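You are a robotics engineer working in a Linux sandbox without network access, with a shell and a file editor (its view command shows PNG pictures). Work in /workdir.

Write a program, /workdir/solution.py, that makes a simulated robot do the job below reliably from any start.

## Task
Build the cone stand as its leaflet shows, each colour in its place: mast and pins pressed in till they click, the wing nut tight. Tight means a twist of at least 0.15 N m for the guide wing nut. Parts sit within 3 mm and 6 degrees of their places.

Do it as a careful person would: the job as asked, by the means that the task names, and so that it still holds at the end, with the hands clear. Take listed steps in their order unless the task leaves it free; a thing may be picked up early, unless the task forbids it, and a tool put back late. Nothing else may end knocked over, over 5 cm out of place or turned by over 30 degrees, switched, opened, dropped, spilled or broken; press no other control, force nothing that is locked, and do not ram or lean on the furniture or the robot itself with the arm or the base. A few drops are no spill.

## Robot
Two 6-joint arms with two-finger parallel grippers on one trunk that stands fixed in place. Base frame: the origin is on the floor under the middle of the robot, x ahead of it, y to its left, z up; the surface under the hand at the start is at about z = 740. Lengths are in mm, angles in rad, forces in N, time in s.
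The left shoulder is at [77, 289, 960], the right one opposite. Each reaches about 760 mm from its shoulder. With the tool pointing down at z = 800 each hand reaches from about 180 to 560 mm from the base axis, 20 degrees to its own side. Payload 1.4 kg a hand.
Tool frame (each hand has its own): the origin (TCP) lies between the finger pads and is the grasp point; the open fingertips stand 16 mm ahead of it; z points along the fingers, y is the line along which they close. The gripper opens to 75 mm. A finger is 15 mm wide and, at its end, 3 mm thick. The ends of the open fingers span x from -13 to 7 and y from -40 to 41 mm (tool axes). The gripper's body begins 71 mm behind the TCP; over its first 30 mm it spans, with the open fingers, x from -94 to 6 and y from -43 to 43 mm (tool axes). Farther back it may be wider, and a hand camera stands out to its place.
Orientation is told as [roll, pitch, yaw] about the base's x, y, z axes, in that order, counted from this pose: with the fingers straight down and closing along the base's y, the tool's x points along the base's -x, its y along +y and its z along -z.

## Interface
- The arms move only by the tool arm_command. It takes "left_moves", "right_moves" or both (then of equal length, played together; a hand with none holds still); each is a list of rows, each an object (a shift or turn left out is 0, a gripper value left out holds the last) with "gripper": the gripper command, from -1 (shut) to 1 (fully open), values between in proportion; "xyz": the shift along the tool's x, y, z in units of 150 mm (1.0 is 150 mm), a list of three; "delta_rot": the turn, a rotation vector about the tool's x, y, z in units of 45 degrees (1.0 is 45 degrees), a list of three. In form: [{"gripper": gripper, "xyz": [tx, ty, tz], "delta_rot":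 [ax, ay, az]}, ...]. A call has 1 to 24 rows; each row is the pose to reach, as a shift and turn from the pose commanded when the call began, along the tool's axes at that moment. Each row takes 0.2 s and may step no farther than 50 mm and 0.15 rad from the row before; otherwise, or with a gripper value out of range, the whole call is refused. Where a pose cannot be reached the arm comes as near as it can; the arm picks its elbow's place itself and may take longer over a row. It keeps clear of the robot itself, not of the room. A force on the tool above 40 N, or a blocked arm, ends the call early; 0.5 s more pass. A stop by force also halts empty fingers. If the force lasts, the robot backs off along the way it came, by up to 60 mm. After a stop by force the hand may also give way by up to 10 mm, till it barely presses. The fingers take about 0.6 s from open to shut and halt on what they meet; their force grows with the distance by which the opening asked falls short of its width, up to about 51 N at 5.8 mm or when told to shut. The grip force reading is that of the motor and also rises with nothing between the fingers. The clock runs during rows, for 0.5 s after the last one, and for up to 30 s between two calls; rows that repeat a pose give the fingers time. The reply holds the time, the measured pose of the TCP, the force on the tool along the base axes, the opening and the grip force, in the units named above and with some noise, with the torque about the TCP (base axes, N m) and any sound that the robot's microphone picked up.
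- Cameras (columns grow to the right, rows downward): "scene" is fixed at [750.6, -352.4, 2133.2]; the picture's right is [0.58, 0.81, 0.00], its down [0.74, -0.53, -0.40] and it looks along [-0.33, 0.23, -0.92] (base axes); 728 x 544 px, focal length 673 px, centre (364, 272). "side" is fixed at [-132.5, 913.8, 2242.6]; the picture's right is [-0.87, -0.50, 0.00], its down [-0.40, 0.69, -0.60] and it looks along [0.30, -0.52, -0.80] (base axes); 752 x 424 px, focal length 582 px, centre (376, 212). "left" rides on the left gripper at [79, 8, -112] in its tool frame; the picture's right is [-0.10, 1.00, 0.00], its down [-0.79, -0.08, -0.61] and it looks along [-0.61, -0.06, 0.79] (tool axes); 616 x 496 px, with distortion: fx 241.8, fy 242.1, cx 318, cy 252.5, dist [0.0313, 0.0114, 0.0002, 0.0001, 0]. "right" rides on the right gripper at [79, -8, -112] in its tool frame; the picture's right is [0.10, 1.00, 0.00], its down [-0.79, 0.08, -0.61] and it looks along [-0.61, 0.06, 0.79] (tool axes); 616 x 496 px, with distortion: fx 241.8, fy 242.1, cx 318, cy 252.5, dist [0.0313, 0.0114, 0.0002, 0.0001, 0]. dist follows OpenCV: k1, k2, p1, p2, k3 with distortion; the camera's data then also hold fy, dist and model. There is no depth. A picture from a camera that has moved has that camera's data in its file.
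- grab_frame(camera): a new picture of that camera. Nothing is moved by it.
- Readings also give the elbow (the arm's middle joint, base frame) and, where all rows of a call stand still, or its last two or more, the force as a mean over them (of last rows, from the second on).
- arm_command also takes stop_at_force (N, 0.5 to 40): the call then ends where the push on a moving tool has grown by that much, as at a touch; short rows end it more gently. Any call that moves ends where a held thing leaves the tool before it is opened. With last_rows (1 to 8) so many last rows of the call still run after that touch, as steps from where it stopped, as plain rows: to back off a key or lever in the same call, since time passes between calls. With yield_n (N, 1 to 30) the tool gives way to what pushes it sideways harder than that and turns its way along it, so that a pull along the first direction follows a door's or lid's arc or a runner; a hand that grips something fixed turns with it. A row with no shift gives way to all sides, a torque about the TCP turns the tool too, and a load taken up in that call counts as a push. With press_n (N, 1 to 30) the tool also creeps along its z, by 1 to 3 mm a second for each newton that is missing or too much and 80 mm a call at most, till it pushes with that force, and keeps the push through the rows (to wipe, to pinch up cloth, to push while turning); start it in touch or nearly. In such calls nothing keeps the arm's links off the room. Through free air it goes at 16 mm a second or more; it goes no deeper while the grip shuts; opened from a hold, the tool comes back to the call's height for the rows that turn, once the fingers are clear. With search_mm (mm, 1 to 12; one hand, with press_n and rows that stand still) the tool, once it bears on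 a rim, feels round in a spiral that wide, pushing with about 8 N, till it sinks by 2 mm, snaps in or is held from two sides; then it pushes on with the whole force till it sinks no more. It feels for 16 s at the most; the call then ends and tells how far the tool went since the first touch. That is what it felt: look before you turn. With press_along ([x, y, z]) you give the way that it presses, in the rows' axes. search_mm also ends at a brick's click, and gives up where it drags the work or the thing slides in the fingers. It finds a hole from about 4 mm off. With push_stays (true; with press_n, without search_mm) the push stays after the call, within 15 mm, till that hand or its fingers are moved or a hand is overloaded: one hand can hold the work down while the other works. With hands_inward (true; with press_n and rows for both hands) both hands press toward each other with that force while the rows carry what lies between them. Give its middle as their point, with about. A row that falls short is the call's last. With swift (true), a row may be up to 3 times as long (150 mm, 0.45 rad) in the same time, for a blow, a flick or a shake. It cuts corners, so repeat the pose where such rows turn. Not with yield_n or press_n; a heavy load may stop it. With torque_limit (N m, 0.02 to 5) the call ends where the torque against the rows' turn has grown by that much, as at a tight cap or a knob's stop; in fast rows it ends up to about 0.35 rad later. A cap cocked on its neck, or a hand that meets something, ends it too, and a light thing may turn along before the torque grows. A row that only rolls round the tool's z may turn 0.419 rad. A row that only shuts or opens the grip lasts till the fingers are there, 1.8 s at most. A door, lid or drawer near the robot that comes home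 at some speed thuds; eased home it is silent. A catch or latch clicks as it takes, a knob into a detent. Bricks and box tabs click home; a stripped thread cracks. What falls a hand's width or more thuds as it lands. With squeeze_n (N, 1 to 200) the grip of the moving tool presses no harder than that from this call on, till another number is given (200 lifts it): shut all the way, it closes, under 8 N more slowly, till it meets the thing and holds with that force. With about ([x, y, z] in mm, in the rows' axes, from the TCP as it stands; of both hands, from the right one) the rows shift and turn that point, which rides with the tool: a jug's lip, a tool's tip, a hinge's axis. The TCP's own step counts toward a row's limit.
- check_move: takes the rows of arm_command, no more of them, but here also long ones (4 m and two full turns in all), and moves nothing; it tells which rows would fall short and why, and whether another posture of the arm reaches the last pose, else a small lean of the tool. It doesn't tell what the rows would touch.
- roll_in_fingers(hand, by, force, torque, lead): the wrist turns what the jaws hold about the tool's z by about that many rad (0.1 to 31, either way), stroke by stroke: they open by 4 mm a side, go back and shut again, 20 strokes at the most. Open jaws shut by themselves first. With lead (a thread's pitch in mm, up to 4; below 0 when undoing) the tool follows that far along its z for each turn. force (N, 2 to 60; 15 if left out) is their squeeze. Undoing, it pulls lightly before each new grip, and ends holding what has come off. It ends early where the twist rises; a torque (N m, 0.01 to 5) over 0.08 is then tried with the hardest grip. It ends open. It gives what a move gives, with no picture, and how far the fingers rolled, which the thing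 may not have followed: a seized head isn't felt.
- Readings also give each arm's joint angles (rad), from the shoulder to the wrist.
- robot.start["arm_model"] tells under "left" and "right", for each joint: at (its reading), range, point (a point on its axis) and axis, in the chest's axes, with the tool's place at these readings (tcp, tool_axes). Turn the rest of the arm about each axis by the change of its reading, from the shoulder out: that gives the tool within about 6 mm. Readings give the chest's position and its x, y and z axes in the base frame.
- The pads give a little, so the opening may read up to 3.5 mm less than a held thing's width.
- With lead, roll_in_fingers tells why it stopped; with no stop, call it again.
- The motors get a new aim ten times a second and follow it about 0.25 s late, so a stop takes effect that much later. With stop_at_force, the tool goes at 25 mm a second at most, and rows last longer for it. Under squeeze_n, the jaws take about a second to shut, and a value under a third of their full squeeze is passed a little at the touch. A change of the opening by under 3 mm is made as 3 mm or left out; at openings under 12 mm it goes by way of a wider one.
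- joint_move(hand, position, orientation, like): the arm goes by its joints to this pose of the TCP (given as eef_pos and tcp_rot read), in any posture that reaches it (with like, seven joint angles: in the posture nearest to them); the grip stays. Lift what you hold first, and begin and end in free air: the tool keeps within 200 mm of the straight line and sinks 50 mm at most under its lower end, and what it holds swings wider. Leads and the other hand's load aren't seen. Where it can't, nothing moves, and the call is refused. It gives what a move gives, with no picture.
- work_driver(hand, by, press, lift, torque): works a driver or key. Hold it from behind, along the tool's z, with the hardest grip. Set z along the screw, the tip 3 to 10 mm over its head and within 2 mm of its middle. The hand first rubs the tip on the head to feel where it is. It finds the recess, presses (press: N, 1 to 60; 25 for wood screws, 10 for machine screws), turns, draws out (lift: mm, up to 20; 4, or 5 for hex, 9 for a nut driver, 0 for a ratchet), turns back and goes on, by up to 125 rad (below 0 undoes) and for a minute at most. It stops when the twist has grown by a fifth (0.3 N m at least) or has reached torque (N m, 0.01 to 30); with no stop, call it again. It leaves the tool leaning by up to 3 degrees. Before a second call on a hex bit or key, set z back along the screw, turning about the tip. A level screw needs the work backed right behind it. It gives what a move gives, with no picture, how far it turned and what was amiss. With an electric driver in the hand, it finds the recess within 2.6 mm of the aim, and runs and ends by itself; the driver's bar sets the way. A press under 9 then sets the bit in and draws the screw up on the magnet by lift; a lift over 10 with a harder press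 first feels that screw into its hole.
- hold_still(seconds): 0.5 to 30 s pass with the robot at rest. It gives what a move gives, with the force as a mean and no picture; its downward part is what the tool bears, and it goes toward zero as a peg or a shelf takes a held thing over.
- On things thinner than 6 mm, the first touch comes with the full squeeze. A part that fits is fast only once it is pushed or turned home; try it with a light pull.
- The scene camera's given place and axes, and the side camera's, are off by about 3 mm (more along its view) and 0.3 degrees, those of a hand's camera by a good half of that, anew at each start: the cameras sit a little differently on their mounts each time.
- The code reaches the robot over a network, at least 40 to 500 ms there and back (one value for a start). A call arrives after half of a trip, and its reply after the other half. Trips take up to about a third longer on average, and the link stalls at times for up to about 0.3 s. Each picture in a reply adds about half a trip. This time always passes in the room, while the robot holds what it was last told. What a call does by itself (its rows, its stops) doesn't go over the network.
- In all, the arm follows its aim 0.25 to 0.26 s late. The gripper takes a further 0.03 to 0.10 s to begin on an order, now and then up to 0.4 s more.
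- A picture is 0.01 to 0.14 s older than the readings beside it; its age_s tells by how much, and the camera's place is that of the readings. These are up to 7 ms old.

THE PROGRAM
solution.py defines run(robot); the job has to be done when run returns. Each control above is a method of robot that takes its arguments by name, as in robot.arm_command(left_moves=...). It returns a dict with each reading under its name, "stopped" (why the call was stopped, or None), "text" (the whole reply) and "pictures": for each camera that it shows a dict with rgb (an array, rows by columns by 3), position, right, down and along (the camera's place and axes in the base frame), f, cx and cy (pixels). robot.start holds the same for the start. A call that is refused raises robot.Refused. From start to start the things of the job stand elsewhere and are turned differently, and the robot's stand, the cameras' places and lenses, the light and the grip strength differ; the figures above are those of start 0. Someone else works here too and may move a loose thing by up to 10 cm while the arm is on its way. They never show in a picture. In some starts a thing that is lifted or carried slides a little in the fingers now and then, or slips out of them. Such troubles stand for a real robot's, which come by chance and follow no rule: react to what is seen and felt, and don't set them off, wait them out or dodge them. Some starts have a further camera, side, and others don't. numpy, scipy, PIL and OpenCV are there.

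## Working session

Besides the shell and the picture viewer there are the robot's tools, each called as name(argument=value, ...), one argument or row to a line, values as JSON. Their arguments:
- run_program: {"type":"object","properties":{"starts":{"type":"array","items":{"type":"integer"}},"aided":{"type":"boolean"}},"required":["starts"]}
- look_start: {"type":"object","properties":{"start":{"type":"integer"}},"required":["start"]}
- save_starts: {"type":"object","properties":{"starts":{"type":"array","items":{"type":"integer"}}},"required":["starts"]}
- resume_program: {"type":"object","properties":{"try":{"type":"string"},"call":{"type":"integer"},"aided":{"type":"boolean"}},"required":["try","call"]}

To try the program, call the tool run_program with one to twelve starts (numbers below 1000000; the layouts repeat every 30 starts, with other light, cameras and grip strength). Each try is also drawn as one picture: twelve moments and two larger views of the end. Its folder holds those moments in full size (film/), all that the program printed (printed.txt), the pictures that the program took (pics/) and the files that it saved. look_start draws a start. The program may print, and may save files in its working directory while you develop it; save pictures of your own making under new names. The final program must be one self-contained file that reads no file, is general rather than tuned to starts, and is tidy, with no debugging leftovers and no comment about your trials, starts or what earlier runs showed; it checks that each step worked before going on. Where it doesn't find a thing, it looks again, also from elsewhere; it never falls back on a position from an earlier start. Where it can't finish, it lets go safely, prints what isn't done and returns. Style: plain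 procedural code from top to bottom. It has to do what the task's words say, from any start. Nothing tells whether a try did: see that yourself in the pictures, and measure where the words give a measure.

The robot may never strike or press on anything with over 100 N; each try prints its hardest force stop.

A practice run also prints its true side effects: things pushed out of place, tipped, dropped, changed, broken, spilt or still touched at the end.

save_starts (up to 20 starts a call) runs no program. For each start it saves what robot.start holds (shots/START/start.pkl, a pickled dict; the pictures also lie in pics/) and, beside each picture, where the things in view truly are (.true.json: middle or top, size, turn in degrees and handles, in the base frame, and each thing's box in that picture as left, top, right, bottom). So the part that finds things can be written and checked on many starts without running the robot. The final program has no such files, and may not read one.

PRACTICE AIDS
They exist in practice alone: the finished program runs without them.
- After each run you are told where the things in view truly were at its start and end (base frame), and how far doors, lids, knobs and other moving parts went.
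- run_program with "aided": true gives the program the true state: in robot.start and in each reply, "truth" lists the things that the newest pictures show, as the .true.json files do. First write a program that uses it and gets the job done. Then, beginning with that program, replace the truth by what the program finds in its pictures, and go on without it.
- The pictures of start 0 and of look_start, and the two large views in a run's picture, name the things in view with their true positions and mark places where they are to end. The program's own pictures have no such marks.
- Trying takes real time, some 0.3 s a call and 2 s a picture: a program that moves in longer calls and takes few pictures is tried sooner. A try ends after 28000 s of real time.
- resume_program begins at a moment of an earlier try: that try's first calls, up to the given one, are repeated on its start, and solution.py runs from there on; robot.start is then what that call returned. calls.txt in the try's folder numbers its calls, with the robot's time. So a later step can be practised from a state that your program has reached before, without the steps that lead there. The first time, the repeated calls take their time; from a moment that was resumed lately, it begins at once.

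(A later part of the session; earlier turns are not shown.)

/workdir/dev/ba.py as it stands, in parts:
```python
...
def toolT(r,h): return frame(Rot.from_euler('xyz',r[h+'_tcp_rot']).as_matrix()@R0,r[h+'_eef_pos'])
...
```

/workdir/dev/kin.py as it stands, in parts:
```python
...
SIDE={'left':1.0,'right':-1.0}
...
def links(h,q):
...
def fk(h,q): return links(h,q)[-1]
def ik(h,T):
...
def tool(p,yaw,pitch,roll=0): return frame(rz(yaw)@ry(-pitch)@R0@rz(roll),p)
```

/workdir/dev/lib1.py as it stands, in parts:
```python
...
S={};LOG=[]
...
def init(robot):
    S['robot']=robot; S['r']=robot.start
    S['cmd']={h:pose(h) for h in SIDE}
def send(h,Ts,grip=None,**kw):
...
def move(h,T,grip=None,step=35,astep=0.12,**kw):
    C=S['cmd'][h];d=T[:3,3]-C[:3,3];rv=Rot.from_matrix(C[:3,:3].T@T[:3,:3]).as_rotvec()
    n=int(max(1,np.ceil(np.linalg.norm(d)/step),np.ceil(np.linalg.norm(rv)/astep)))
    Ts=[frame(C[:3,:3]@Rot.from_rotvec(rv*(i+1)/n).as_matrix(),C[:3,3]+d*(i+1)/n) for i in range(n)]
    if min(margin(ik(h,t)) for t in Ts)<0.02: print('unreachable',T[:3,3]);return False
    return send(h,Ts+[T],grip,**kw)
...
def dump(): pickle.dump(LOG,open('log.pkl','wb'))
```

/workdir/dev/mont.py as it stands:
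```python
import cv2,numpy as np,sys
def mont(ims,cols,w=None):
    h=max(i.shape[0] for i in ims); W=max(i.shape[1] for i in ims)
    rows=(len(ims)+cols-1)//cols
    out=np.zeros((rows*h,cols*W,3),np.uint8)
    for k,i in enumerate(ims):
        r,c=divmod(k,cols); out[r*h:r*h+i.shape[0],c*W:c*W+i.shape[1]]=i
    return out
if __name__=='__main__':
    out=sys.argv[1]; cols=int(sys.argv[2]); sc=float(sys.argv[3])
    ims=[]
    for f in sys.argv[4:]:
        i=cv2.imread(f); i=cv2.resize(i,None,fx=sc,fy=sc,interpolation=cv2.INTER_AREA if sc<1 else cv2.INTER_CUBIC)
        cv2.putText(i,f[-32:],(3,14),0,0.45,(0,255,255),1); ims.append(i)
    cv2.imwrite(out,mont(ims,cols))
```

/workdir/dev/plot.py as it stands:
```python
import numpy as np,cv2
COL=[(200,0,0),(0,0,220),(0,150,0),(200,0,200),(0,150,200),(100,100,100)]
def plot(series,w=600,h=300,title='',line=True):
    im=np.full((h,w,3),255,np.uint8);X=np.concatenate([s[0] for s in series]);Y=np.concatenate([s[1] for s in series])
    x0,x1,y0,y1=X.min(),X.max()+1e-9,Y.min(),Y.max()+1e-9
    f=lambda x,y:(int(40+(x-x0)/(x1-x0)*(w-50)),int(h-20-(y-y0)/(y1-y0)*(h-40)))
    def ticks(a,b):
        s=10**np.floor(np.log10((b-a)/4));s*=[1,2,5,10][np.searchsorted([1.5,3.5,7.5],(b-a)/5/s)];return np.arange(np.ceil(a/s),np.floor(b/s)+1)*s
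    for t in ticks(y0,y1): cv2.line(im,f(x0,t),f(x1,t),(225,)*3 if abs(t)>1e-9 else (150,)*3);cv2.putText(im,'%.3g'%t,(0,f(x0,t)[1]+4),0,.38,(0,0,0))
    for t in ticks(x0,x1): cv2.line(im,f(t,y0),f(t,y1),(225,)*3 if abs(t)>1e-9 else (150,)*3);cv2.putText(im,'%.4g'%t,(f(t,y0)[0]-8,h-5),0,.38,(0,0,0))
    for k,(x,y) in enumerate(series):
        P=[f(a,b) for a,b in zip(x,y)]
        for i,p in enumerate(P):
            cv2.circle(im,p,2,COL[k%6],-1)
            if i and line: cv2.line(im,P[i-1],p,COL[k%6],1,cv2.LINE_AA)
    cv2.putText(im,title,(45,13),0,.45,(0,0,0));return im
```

View /workdir/dev/m1.png

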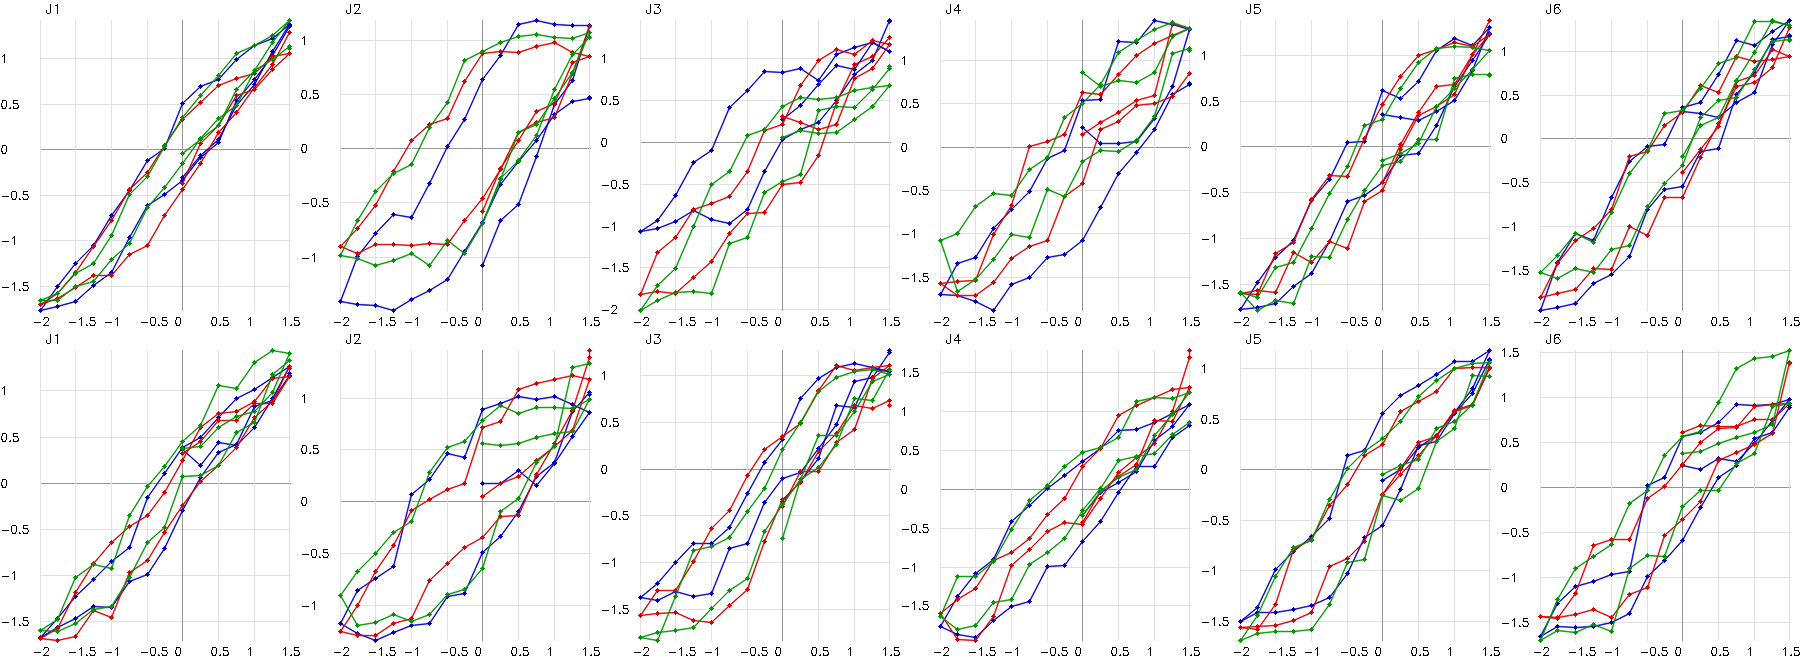

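View /workdir/dev/m2.png

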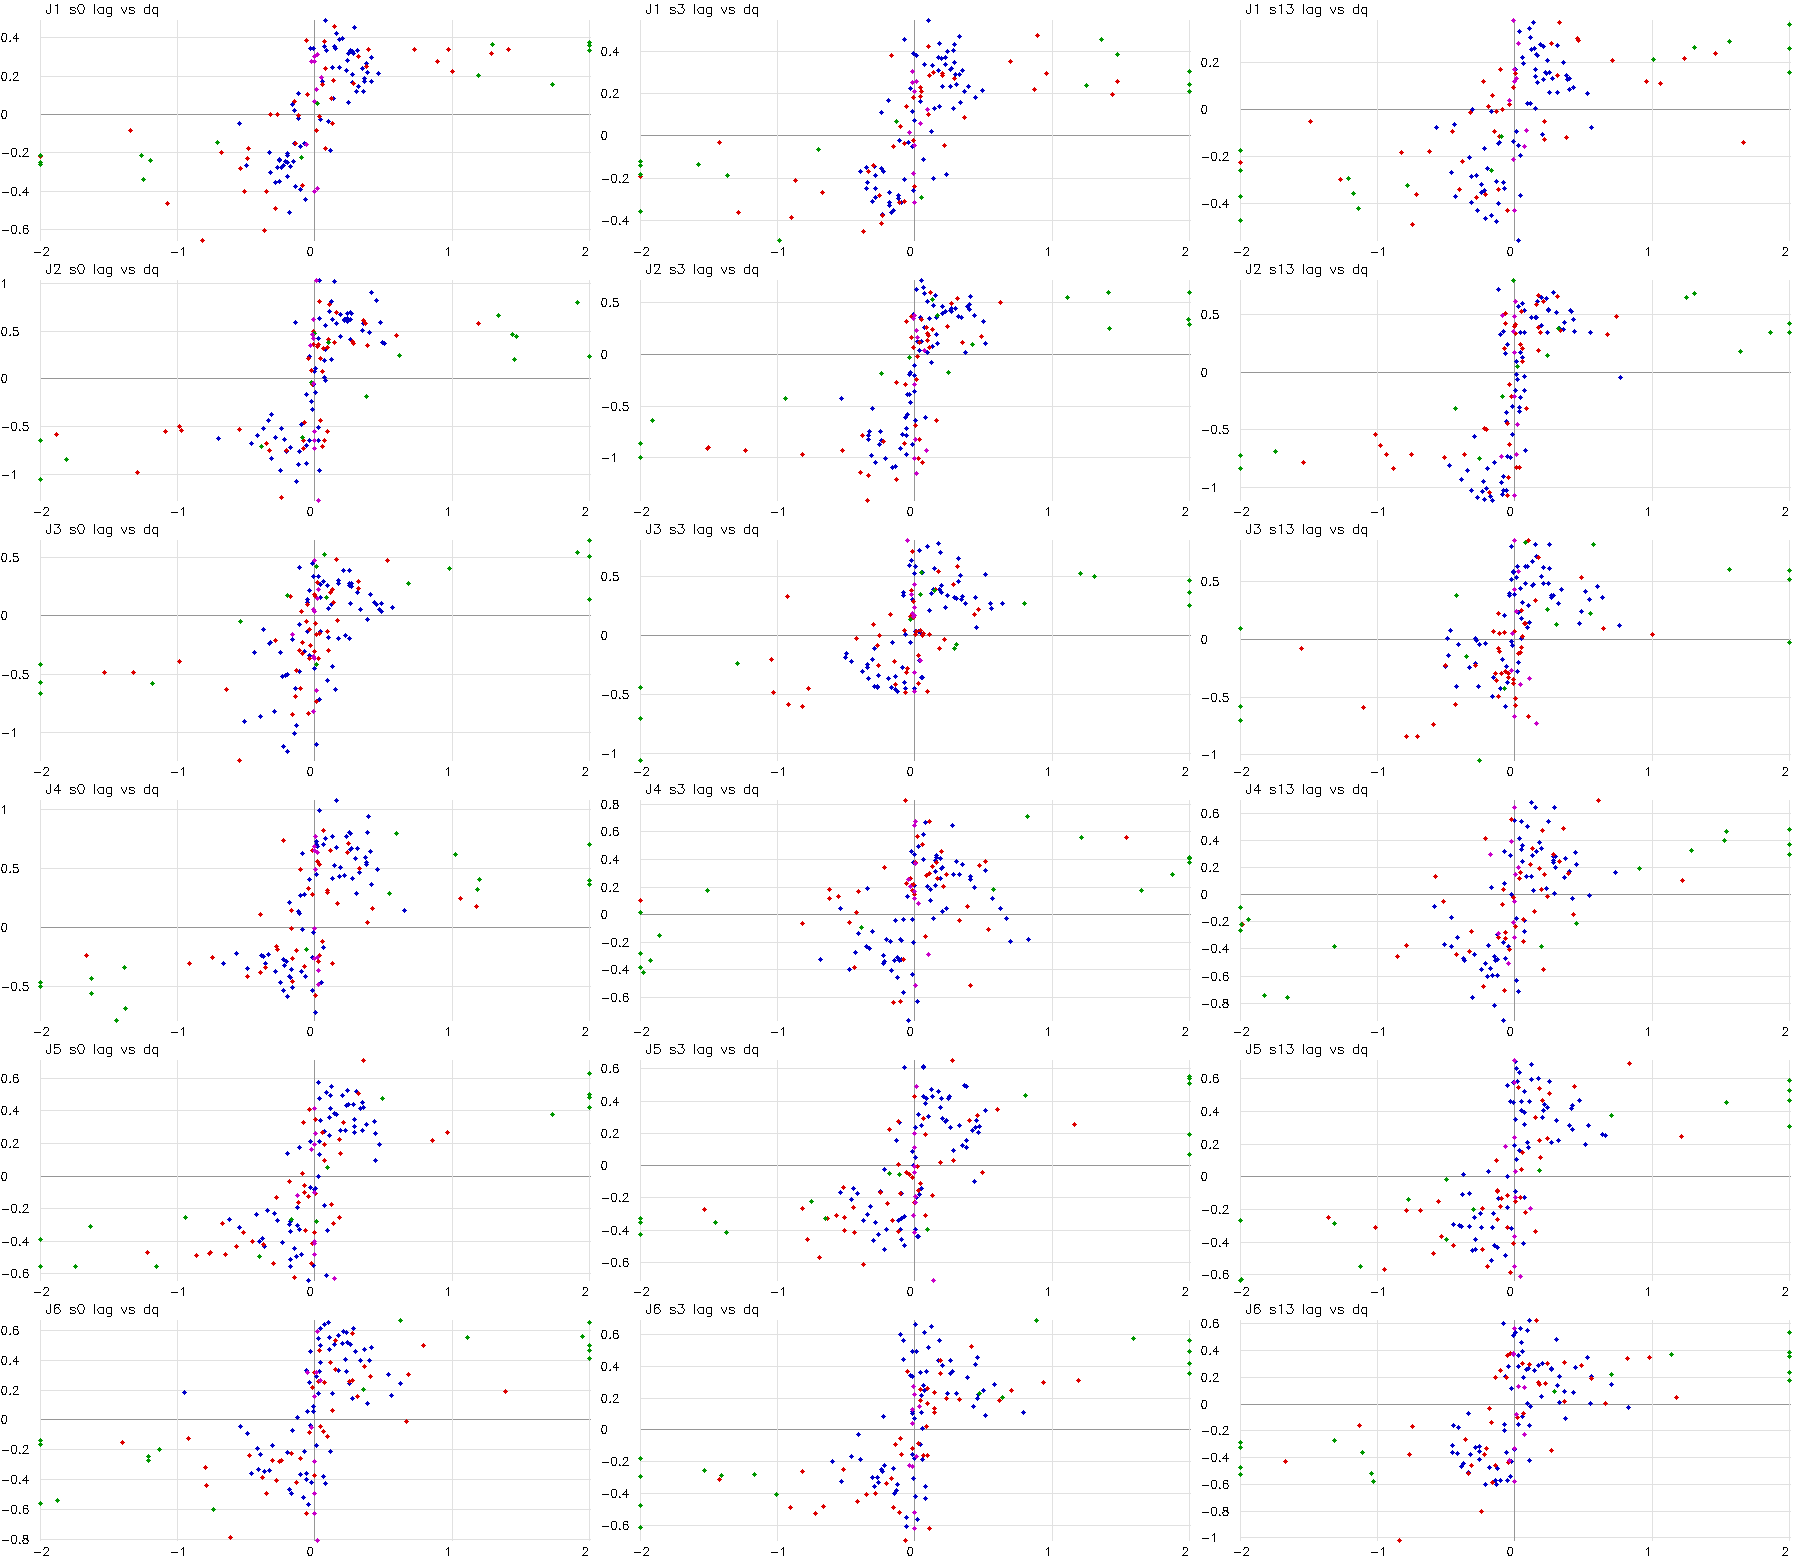

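```bash
cd /workdir/dev; export OMP_NUM_THREADS=1; cat >> vis.py <<'E'
def jacw(h,q):
    L=links(h,q);T=L[-1];s=SIDE[h];ax=[(0,0,-s),(0,1,0),(0,1,0),(0,1,0),(-s,0,0),(0,1,0)]
    A=np.array([l[:3,:3]@a for l,a in zip(L,ax)]);P=np.array([l[:3,3] for l in L[:6]])
    return np.vstack([np.cross(A,T[:3,3]-P).T,A.T])
E
cat > c8.py <<'E'
from ba import *
from plot import plot
from mont import mont
np.set_printoptions(precision=2,suppress=True,linewidth=170)
ims=[];im2=[]
for s in (0,3,13):
    L=pickle.load(open(f'../runs/008_start{s}/log.pkl','rb'))
    C=np.array([e['qs'][-1] for e in L]);Q=np.array([ik('right',toolT(e['r'],'right')) for e in L]);tg=np.array([e['tag'] for e in L])
    QJ=np.array([np.delete(e['r']['right_joint angles'],2) for e in L]);print('joint reading - ik',np.degrees(QJ-Q).mean(0),np.degrees(QJ-Q).std(0))
    P=np.array([e['r']['right_eef_pos'] for e in L]);i=np.flatnonzero(tg=='hold');print('hold dP',np.linalg.norm(P[i]-P[i-1],axis=1), np.degrees(QJ[i]-QJ[i-1]).std(0))
    tau=np.array([jacw('right',q).T@np.r_[np.array(e['r']['right_ft_force'])/1000,e['r']['right_moment']] for q,e in zip(Q,L)])
    E=C-QJ
    for j in range(6):
        k=np.polyfit(E[:,j],tau[:,j],1);print(j,k,np.std(tau[:,j]-np.polyval(k,E[:,j])),np.std(tau[:,j]))
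        ims.append(plot([(np.degrees(E[:68,j]),tau[:68,j]),(np.degrees(E[68:,j]),tau[68:,j])],300,250,f'J{j+1} tau/lag',False))
        dq=np.r_[0,np.diff(QJ[:,j])];m=np.arange(len(L))<68
        im2.append(plot([(np.degrees(QJ[m&k,j]),np.degrees(E[m&k,j])) for k in((dq>.0015)&(tg=='ramp'),(dq<-.0015)&(tg=='ramp'),(dq>.0015)&(tg!='ramp'),(dq<-.0015)&(tg!='ramp'))],600,250,f'J{j+1} lag/q',False))
cv2.imwrite('m1.png',mont(ims,6));cv2.imwrite('m2.png',mont(im2,3))
E
python3 c8.py
```

```text
joint reading - ik [ 0.   -0.    0.01 -0.    0.    0.  ] [0.04 0.05 0.05 0.06 0.05 0.05]
hold dP [0.1  1.14 0.   0.14 0.1  0.14 0.17 0.1  0.   0.  ] [0.03 0.03 0.03 0.04 0.04 0.  ]
0 [-29.93  -0.02] 0.2121136511711484 0.2587099249676516
1 [-28.18   0.1 ] 0.4926448467349397 0.5750606562690527
2 [-72.14  -0.01] 0.8563463140236295 1.0098758986026555
3 [-1.52  0.1 ] 0.622314654520073 0.6224385848831467
4 [3.12 0.01] 0.12491929863019152 0.12658563816943116
5 [-6.28  0.  ] 0.05088066216918328 0.06602936236305412
joint reading - ik [ 0.   -0.01  0.01 -0.    0.    0.  ] [0.04 0.05 0.06 0.07 0.06 0.04]
hold dP [0.   0.22 0.97 0.1  0.1  0.22 0.22 0.   0.   0.1 ] [0.05 0.   0.05 0.03 0.   0.03]
0 [-42.66   0.01] 0.2323920901207434 0.3082279523708098
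1 [-25.78  -0.01] 0.4443405252323172 0.514161430286633
2 [-38.68   0.12] 0.8692322808743773 0.9048557202628543
3 [-23.51   0.07] 0.569932579997131 0.5868497215427604
4 [8.64 0.01] 0.13121666444931732 0.14016900117304454
5 [-7.34 -0.01] 0.057805399283205515 0.07369215747508046
joint reading - ik [ 0.   -0.    0.    0.01 -0.   -0.01] [0.04 0.06 0.06 0.06 0.06 0.05]
hold dP [0.14 0.22 0.   0.14 0.59 0.   0.   0.   0.   0.14] [0.04 0.04 0.   0.   0.05 0.06]
0 [-32.14  -0.05] 0.19523866943312557 0.23975476052526784
1 [-21.98   0.04] 0.4742193799255374 0.5257612270463934
2 [-57.17   0.17] 0.78607018649506 0.9004850377759054
3 [5.19 0.04] 0.5728913285749895 0.5739342031447537
4 [2.57 0.01] 0.109747917167101 0.11105809489236991
5 [-6.62 -0.01] 0.04730226344934315 0.06337763411486408
```

View /workdir/dev/m1.png

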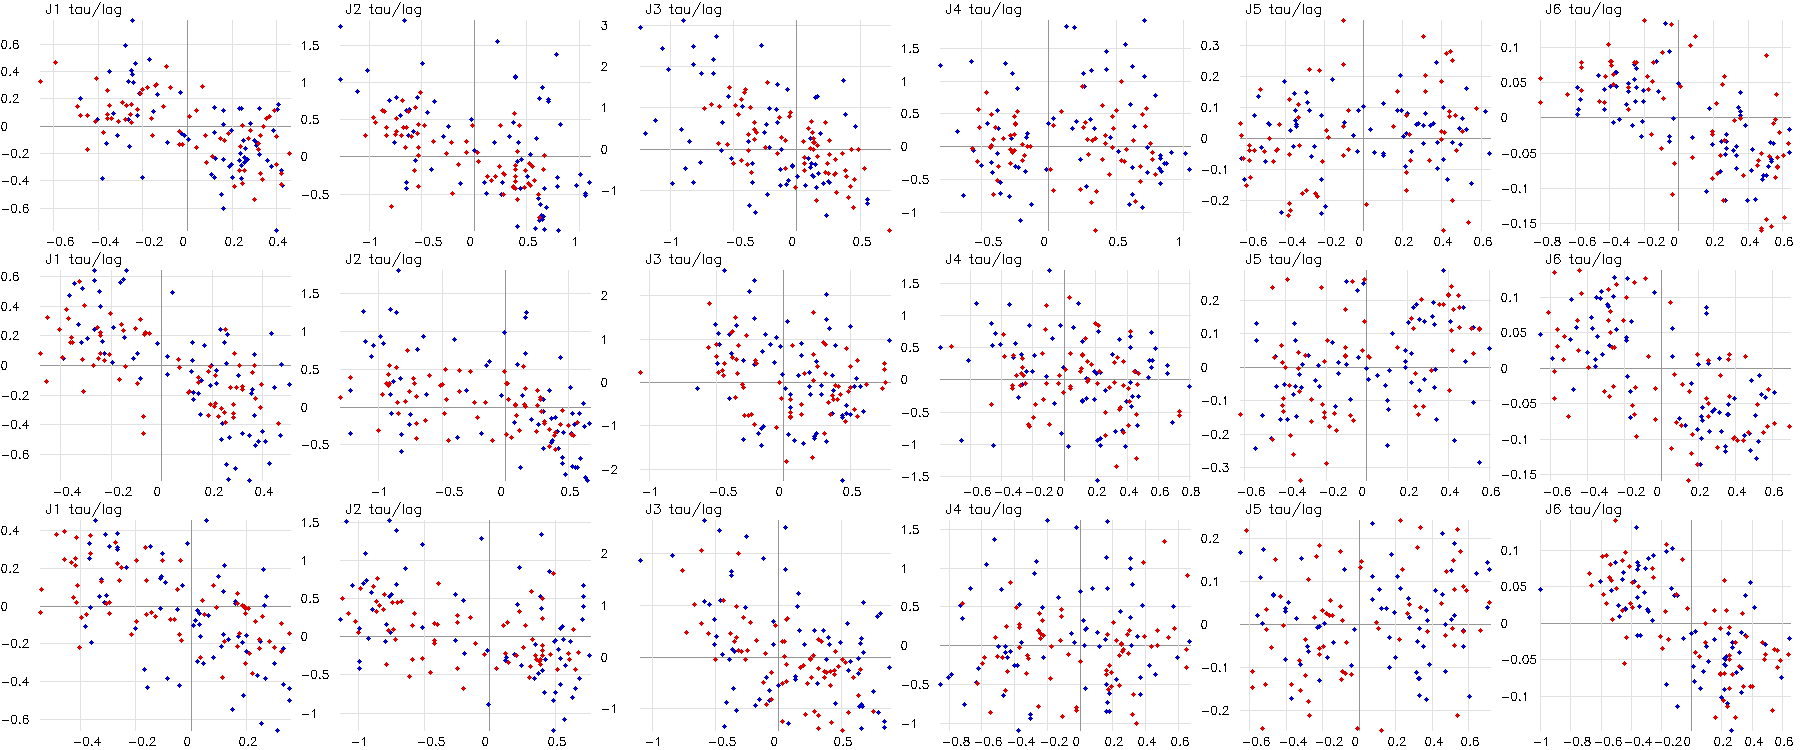

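View /workdir/dev/m2.png

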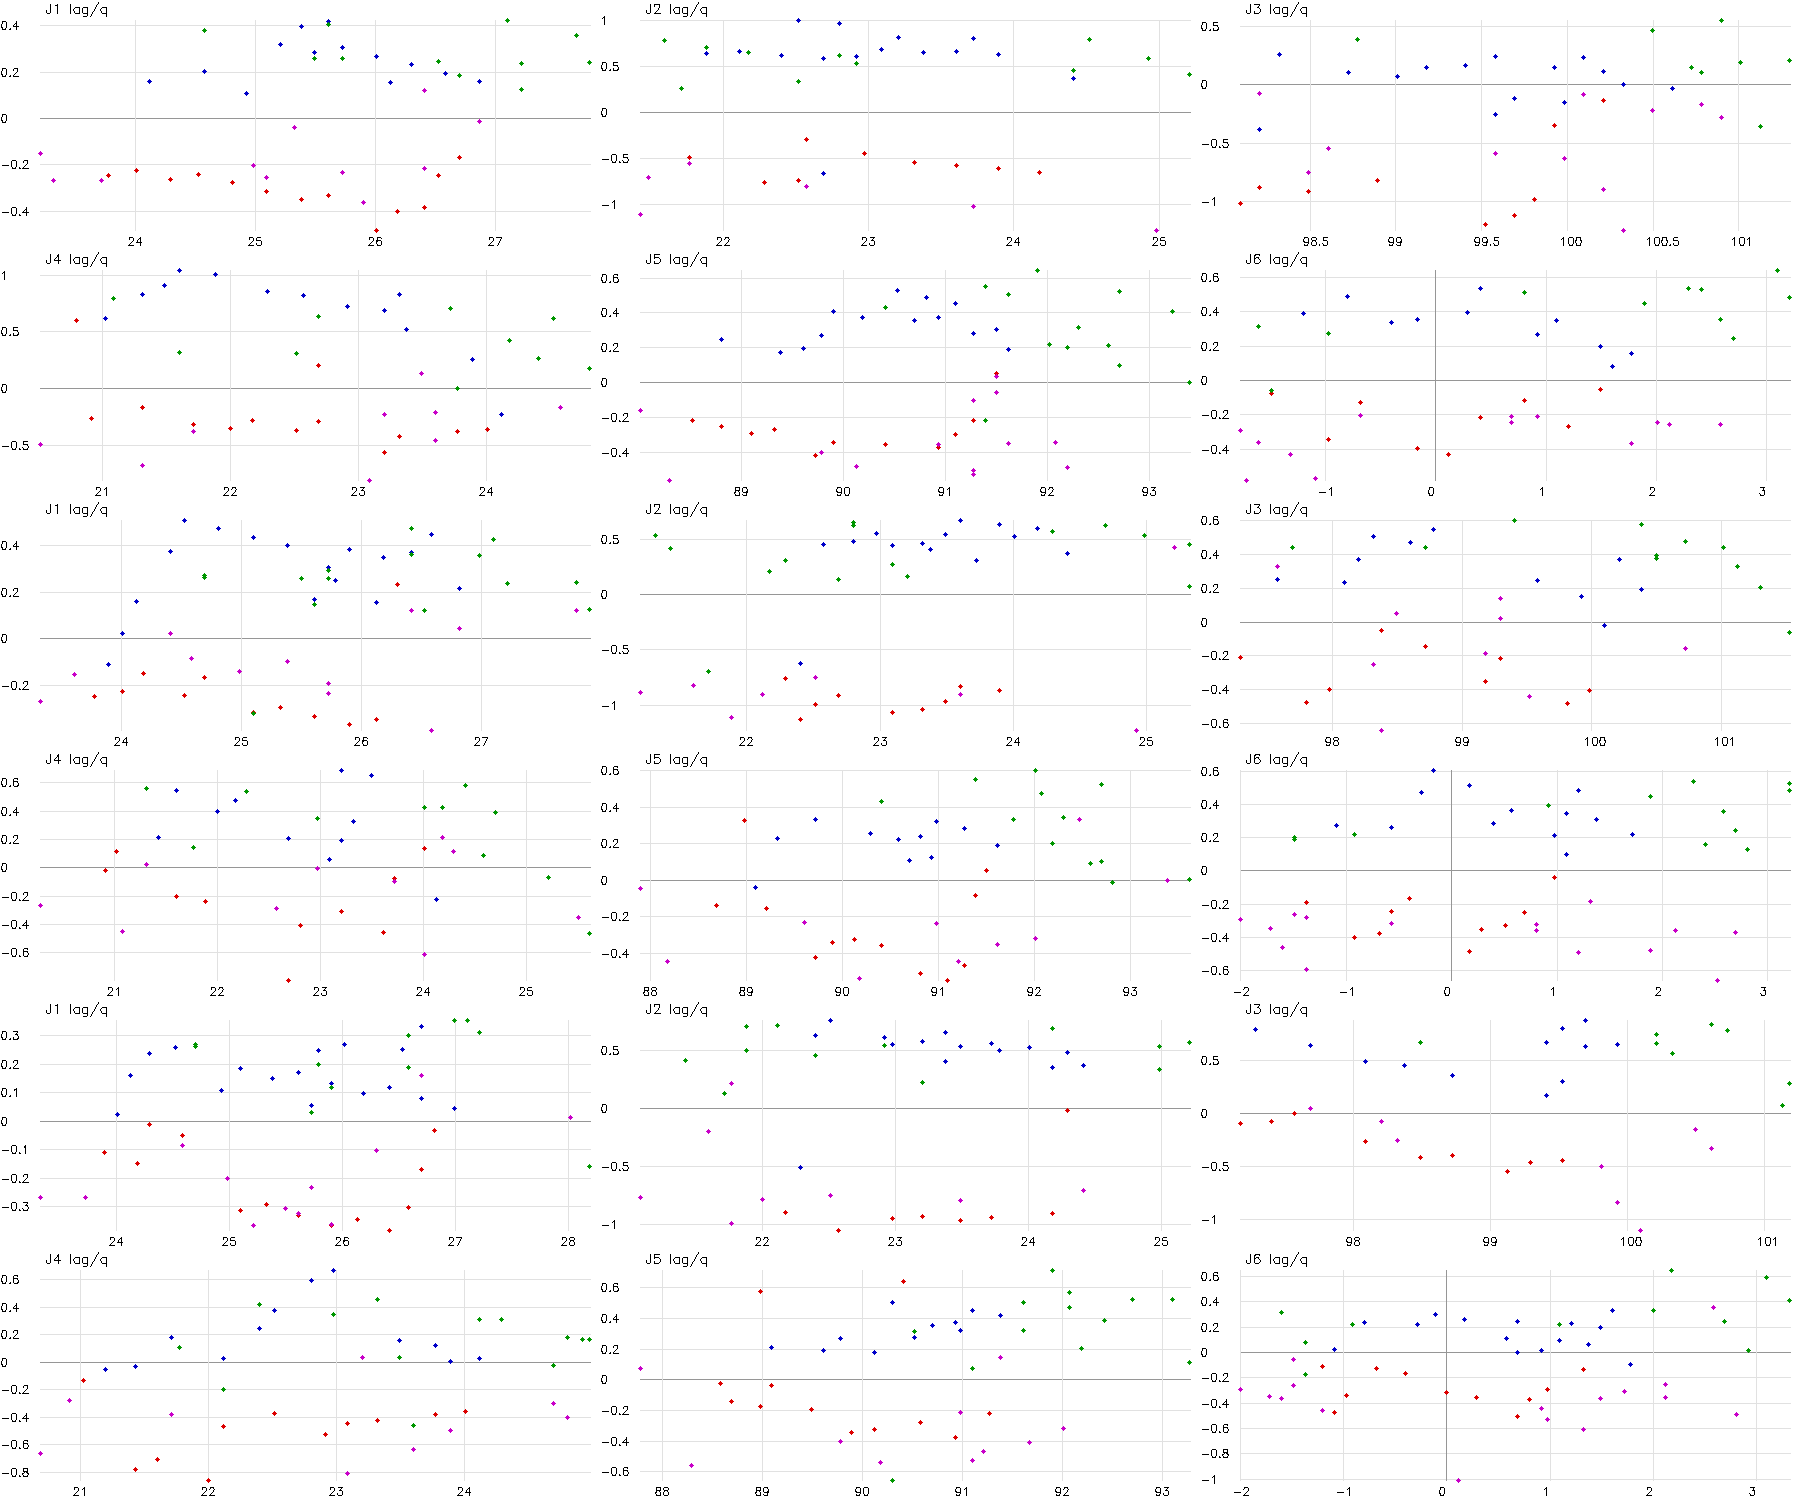

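```bash
cd /workdir; cat > dev/e3.py <<'E'
def run(robot):
    init(robot); D=np.radians; rng=np.random.default_rng(1); L=[]
    move('left',tool((330,250,980),0,D(10)))
    h='right'
    def go(qs,tag,**kw):
        send(h,[fk(h,q) for q in qs],**kw); r=S['r']
        L.append(dict(tag=tag,qs=np.array(qs),r={k:v for k,v in r.items() if k!='pictures'}))
    T=tool((480,-100,900),D(25),D(35))
    move(h,T); q=ik(h,T); q=q+D(2); go([q-D(1),q,q],'start')
    for i in range(30): q=q+D(.03); go([q],'tiny')
    for i in range(30): q=q+D(.1); go([q],'small')
    for i in range(20): q=q+D(.1)*np.eye(6)[0]; go([q],'j1')
    for i in range(20): q=q+D(.5)*np.eye(6)[5]; go([q],'j6')
    for i in range(10): go([q],'hold')
    for i in range(15): go([q-D(.1)*k/8 for k in range(1,9)],'slow') ; q=q-D(.1)
    for i in range(15): go([q-D(.4)*k/8 for k in range(1,9)],'slow2') ; q=q-D(.4)
    for i in range(10):
        go([q+D(1.0)*(-1)**k*(1-k/12) for k in range(13)],'dither')
    pickle.dump(L,open('log.pkl','wb'))
E
cat dev/kin.py dev/lib1.py dev/e3.py > solution.py
```

```text
(no output)
```

run_program(
  starts=[0,13],
)

```text
start 0: the program ran to its end; ended at 211 s after 153 calls; force stops 0; side effects: none; picture: runs/009_start0/film.png
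truly, at the start (base frame, mm): stand base middle [431.0, -78.0, 762.0], turned -87.0 degrees; cone dish middle [235.0, 117.0, 748.0], turned 106.0 degrees; felt pad middle [313.0, -329.0, 760.0], turned 175.0 degrees; cone holder middle [568.0, -363.0, 765.0], turned -36.0 degrees; topstitch cone middle [370.0, 242.0, 798.0], turned -61.0 degrees; cone dish middle [352.0, 139.0, 748.0], turned -178.0 degrees; felt pad middle [307.0, -401.0, 760.0], turned 175.0 degrees; cone holder middle [205.0, -298.0, 773.0], turned -157.0 degrees; topstitch cone middle [570.0, 265.0, 798.0], turned -121.0 degrees; cone dish middle [471.0, 130.0, 748.0], turned 180.0 degrees; felt pad middle [300.0, -472.0, 760.0], turned 175.0 degrees; cone holder middle [201.0, -472.0, 773.0], turned 108.0 degrees; topstitch cone middle [231.0, 228.0, 798.0], turned 128.0 degrees; mast collar middle [264.0, -235.0, 747.0], turned -93.0 degrees; thread guide middle [289.0, -95.0, 758.0], turned -90.0 degrees; brass washer middle [227.0, -393.0, 758.0], turned 175.0 degrees
truly, at the end (base frame, mm): stand base middle [431.0, -78.0, 762.0], turned -87.0 degrees; cone dish middle [235.0, 117.0, 748.0], turned 106.0 degrees; felt pad middle [313.0, -329.0, 760.0], turned 175.0 degrees; cone holder middle [568.0, -363.0, 765.0], turned -36.0 degrees; topstitch cone middle [370.0, 242.0, 798.0], turned -61.0 degrees; cone dish middle [352.0, 139.0, 748.0], turned -178.0 degrees; felt pad middle [307.0, -401.0, 760.0], turned 175.0 degrees; cone holder middle [205.0, -298.0, 773.0], turned -157.0 degrees; topstitch cone middle [570.0, 265.0, 798.0], turned -121.0 degrees; cone dish middle [471.0, 130.0, 748.0], turned 180.0 degrees; felt pad middle [300.0, -472.0, 760.0], turned 175.0 degrees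; cone holder middle [201.0, -472.0, 773.0], turned 108.0 degrees; topstitch cone middle [231.0, 228.0, 798.0], turned 128.0 degrees; mast collar middle [264.0, -235.0, 747.0], turned -93.0 degrees; thread guide middle [289.0, -95.0, 758.0], turned -90.0 degrees; brass washer middle [227.0, -393.0, 758.0], turned 175.0 degrees

start 13: the program ran to its end; ended at 199 s after 153 calls; force stops 0; side effects: none; picture: runs/009_start13/film.png
truly, at the start (base frame, mm): stand base middle [532.0, -41.0, 762.0], turned -88.0 degrees; cone dish middle [332.0, 140.0, 748.0], turned -81.0 degrees; felt pad middle [415.0, -263.0, 760.0], turned 180.0 degrees; cone holder middle [491.0, -489.0, 765.0], turned -155.0 degrees; topstitch cone middle [641.0, 302.0, 798.0], turned 167.0 degrees; cone dish middle [457.0, 170.0, 748.0], turned -180.0 degrees; felt pad middle [415.0, -335.0, 760.0], turned 180.0 degrees; cone holder middle [730.0, -344.0, 765.0], turned -61.0 degrees; topstitch cone middle [493.0, 285.0, 798.0], turned -169.0 degrees; cone dish middle [577.0, 174.0, 748.0], turned 177.0 degrees; felt pad middle [415.0, -407.0, 760.0], turned 180.0 degrees; cone holder middle [310.0, -471.0, 765.0], turned 9.0 degrees; topstitch cone middle [330.0, 277.0, 798.0], turned 106.0 degrees; mast collar middle [271.0, -358.0, 747.0], turned -36.0 degrees; thread guide middle [391.0, -49.0, 758.0], turned -89.0 degrees; brass washer middle [335.0, -335.0, 758.0], turned 180.0 degrees
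truly, at the end (base frame, mm): stand base middle [532.0, -41.0, 762.0], turned -88.0 degrees; cone dish middle [332.0, 140.0, 748.0], turned -81.0 degrees; felt pad middle [415.0, -263.0, 760.0], turned 180.0 degrees; cone holder middle [491.0, -489.0, 765.0], turned -155.0 degrees; topstitch cone middle [641.0, 302.0, 798.0], turned 167.0 degrees; cone dish middle [457.0, 170.0, 748.0], turned -180.0 degrees; felt pad middle [415.0, -335.0, 760.0], turned 180.0 degrees; cone holder middle [730.0, -344.0, 765.0], turned -61.0 degrees; topstitch cone middle [493.0, 285.0, 798.0], turned -169.0 degrees; cone dish middle [577.0, 174.0, 748.0], turned 177.0 degrees; felt pad middle [415.0, -407.0, 760.0], turned 180.0 degrees; cone holder middle [310.0, -471.0, 765.0], turned 9.0 degrees; topstitch cone middle [330.0, 277.0, 798.0], turned 106.0 degrees; mast collar middle [271.0, -358.0, 747.0], turned -36.0 degrees; thread guide middle [391.0, -49.0, 758.0], turned -89.0 degrees; brass washer middle [335.0, -335.0, 758.0], turned 180.0 degrees
```

```bash
cd /workdir/dev; export OMP_NUM_THREADS=1; cat > c8.py <<'E'
from ba import *
from plot import plot
from mont import mont
np.set_printoptions(precision=2,suppress=True,linewidth=170)
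ims={}
for s in (0,13):
    L=pickle.load(open(f'../runs/009_start{s}/log.pkl','rb'))
    C=np.array([e['qs'][-1] for e in L]);tg=np.array([e['tag'] for e in L])
    QJ=np.array([np.delete(e['r']['right_joint angles'],2) for e in L]);n=np.arange(len(L))
    for j in range(6): ims[j,s]=plot([(n,np.degrees(C-QJ)[:,j]),(n[1:],np.degrees(np.diff(QJ[:,j])))],900,240,f'J{j+1} lag, dq')
cv2.imwrite('m1.png',mont([ims[k] for k in sorted(ims)],2))
E
python3 c8.py
```

```text
(no output)
```

View /workdir/dev/m1.png

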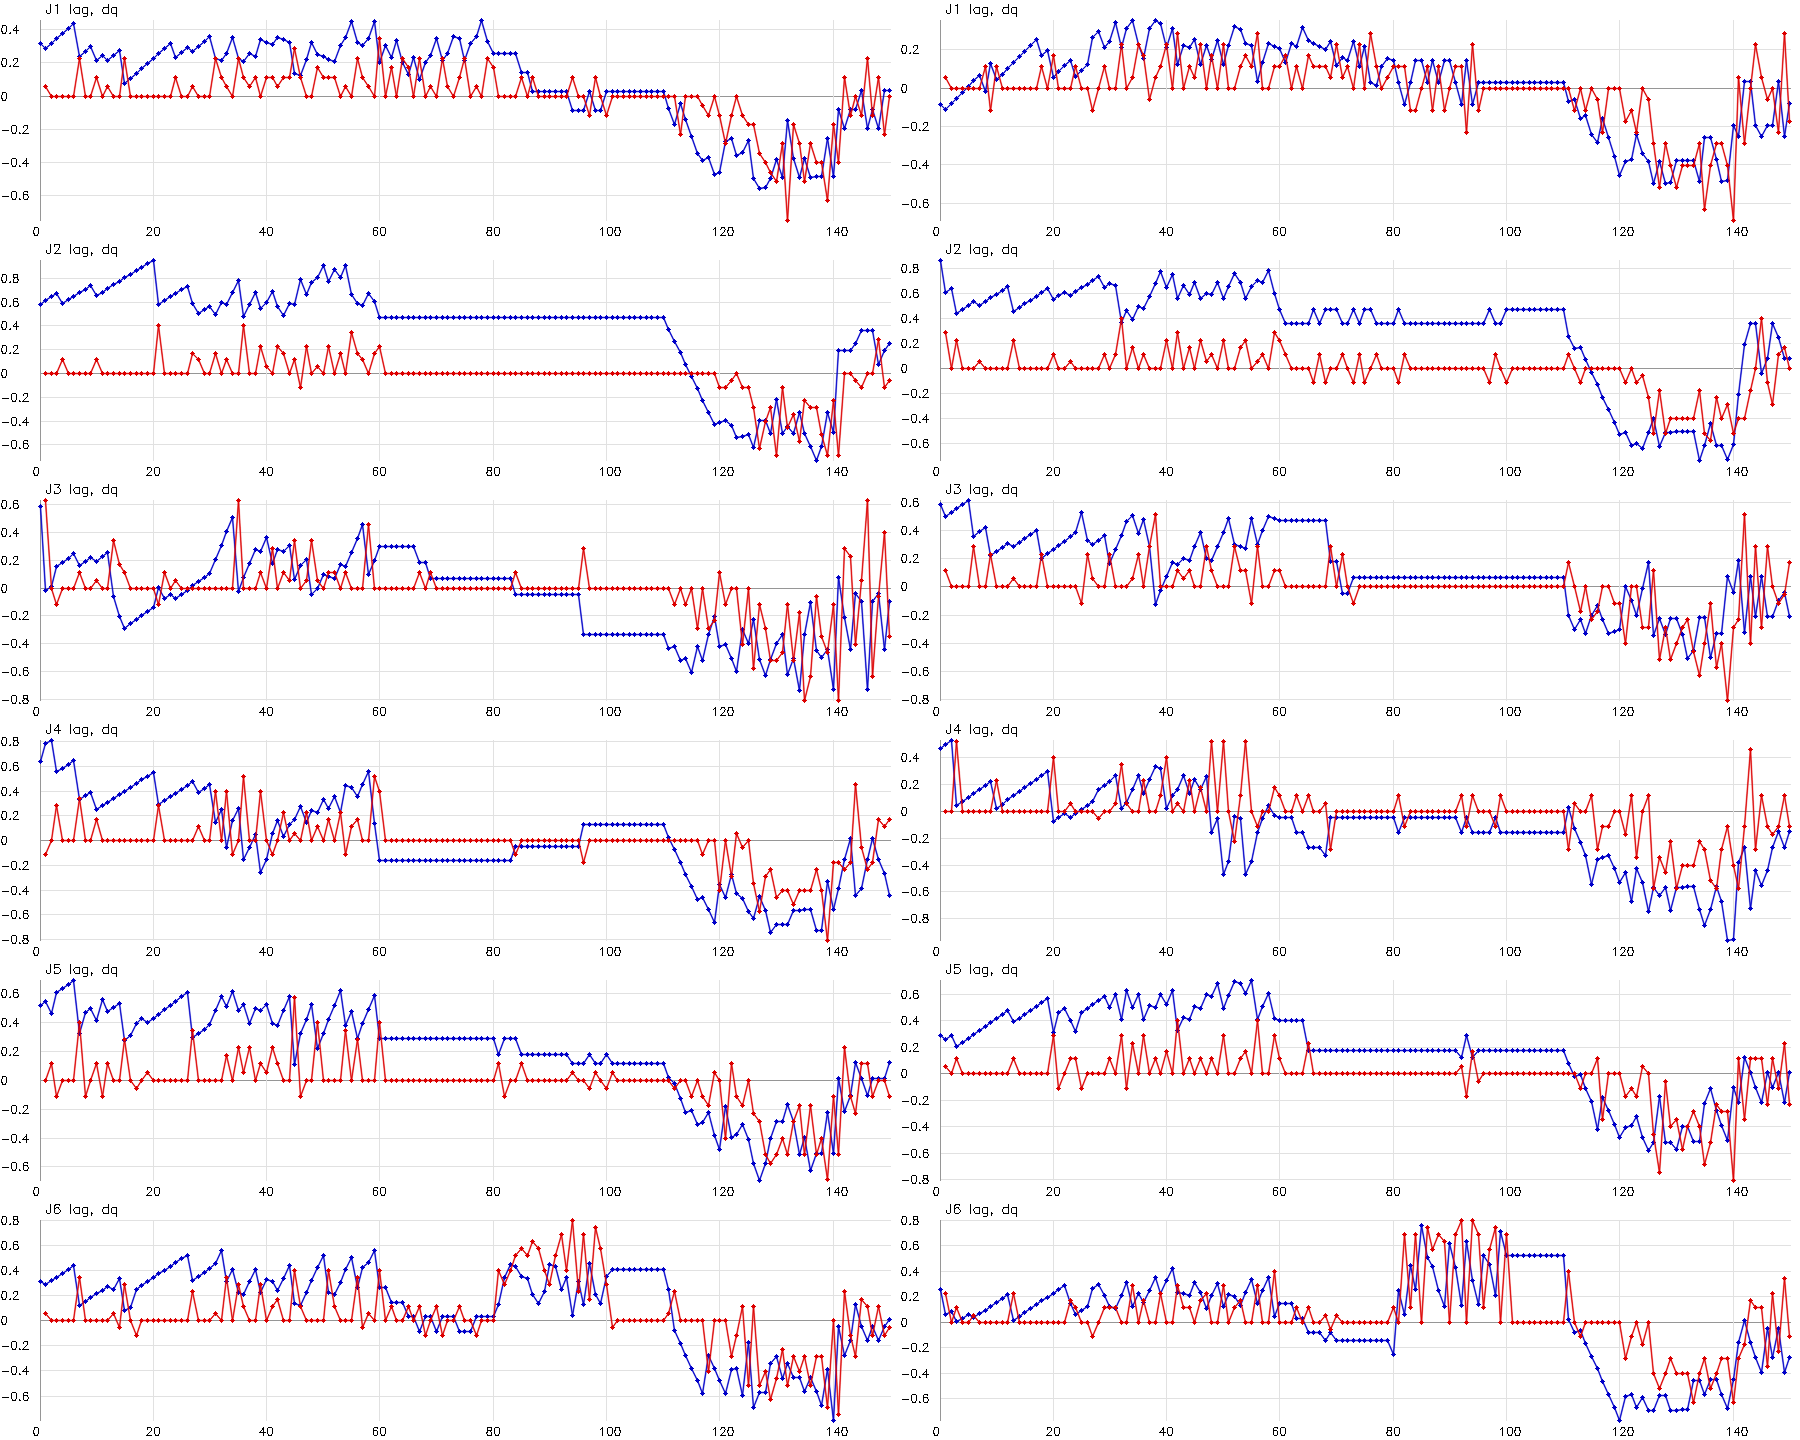

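```bash
cd /workdir/dev; export OMP_NUM_THREADS=1; cat > c8.py <<'E'
from ba import *
from plot import plot
from mont import mont
np.set_printoptions(precision=2,suppress=True,linewidth=170)
ims={}
for s in (0,13):
    L=pickle.load(open(f'../runs/009_start{s}/log.pkl','rb'))
    C=np.array([e['qs'][-1] for e in L]);tg=np.array([e['tag'] for e in L])
    QJ=np.array([np.delete(e['r']['right_joint angles'],2) for e in L]);n=np.arange(len(L))
    Q=np.array([ik('right',toolT(e['r'],'right')) for e in L])
    P=np.array([e['r']['right_eef_pos'] for e in L]);PC=np.array([fk('right',c)[:3,3] for c in C]);PJ=np.array([fk('right',c)[:3,3] for c in QJ])
    print((P-PJ).std(0))
    for j in range(3): ims[j,s]=plot([(n[:60],np.degrees(Q-Q[0])[:60,j+1]),(n[:60],np.degrees(QJ-Q[0])[:60,j+1])],900,240,f'J{j+2} ik, reading')
    for j in range(3): ims[j+3,s]=plot([(n,(PC-P)[:,j])],900,240,f'xyz{j} lag')
cv2.imwrite('m1.png',mont([ims[k] for k in sorted(ims)],2))
E
python3 c8.py
```

```text
[0.25 0.28 0.27]
[0.27 0.28 0.33]
```

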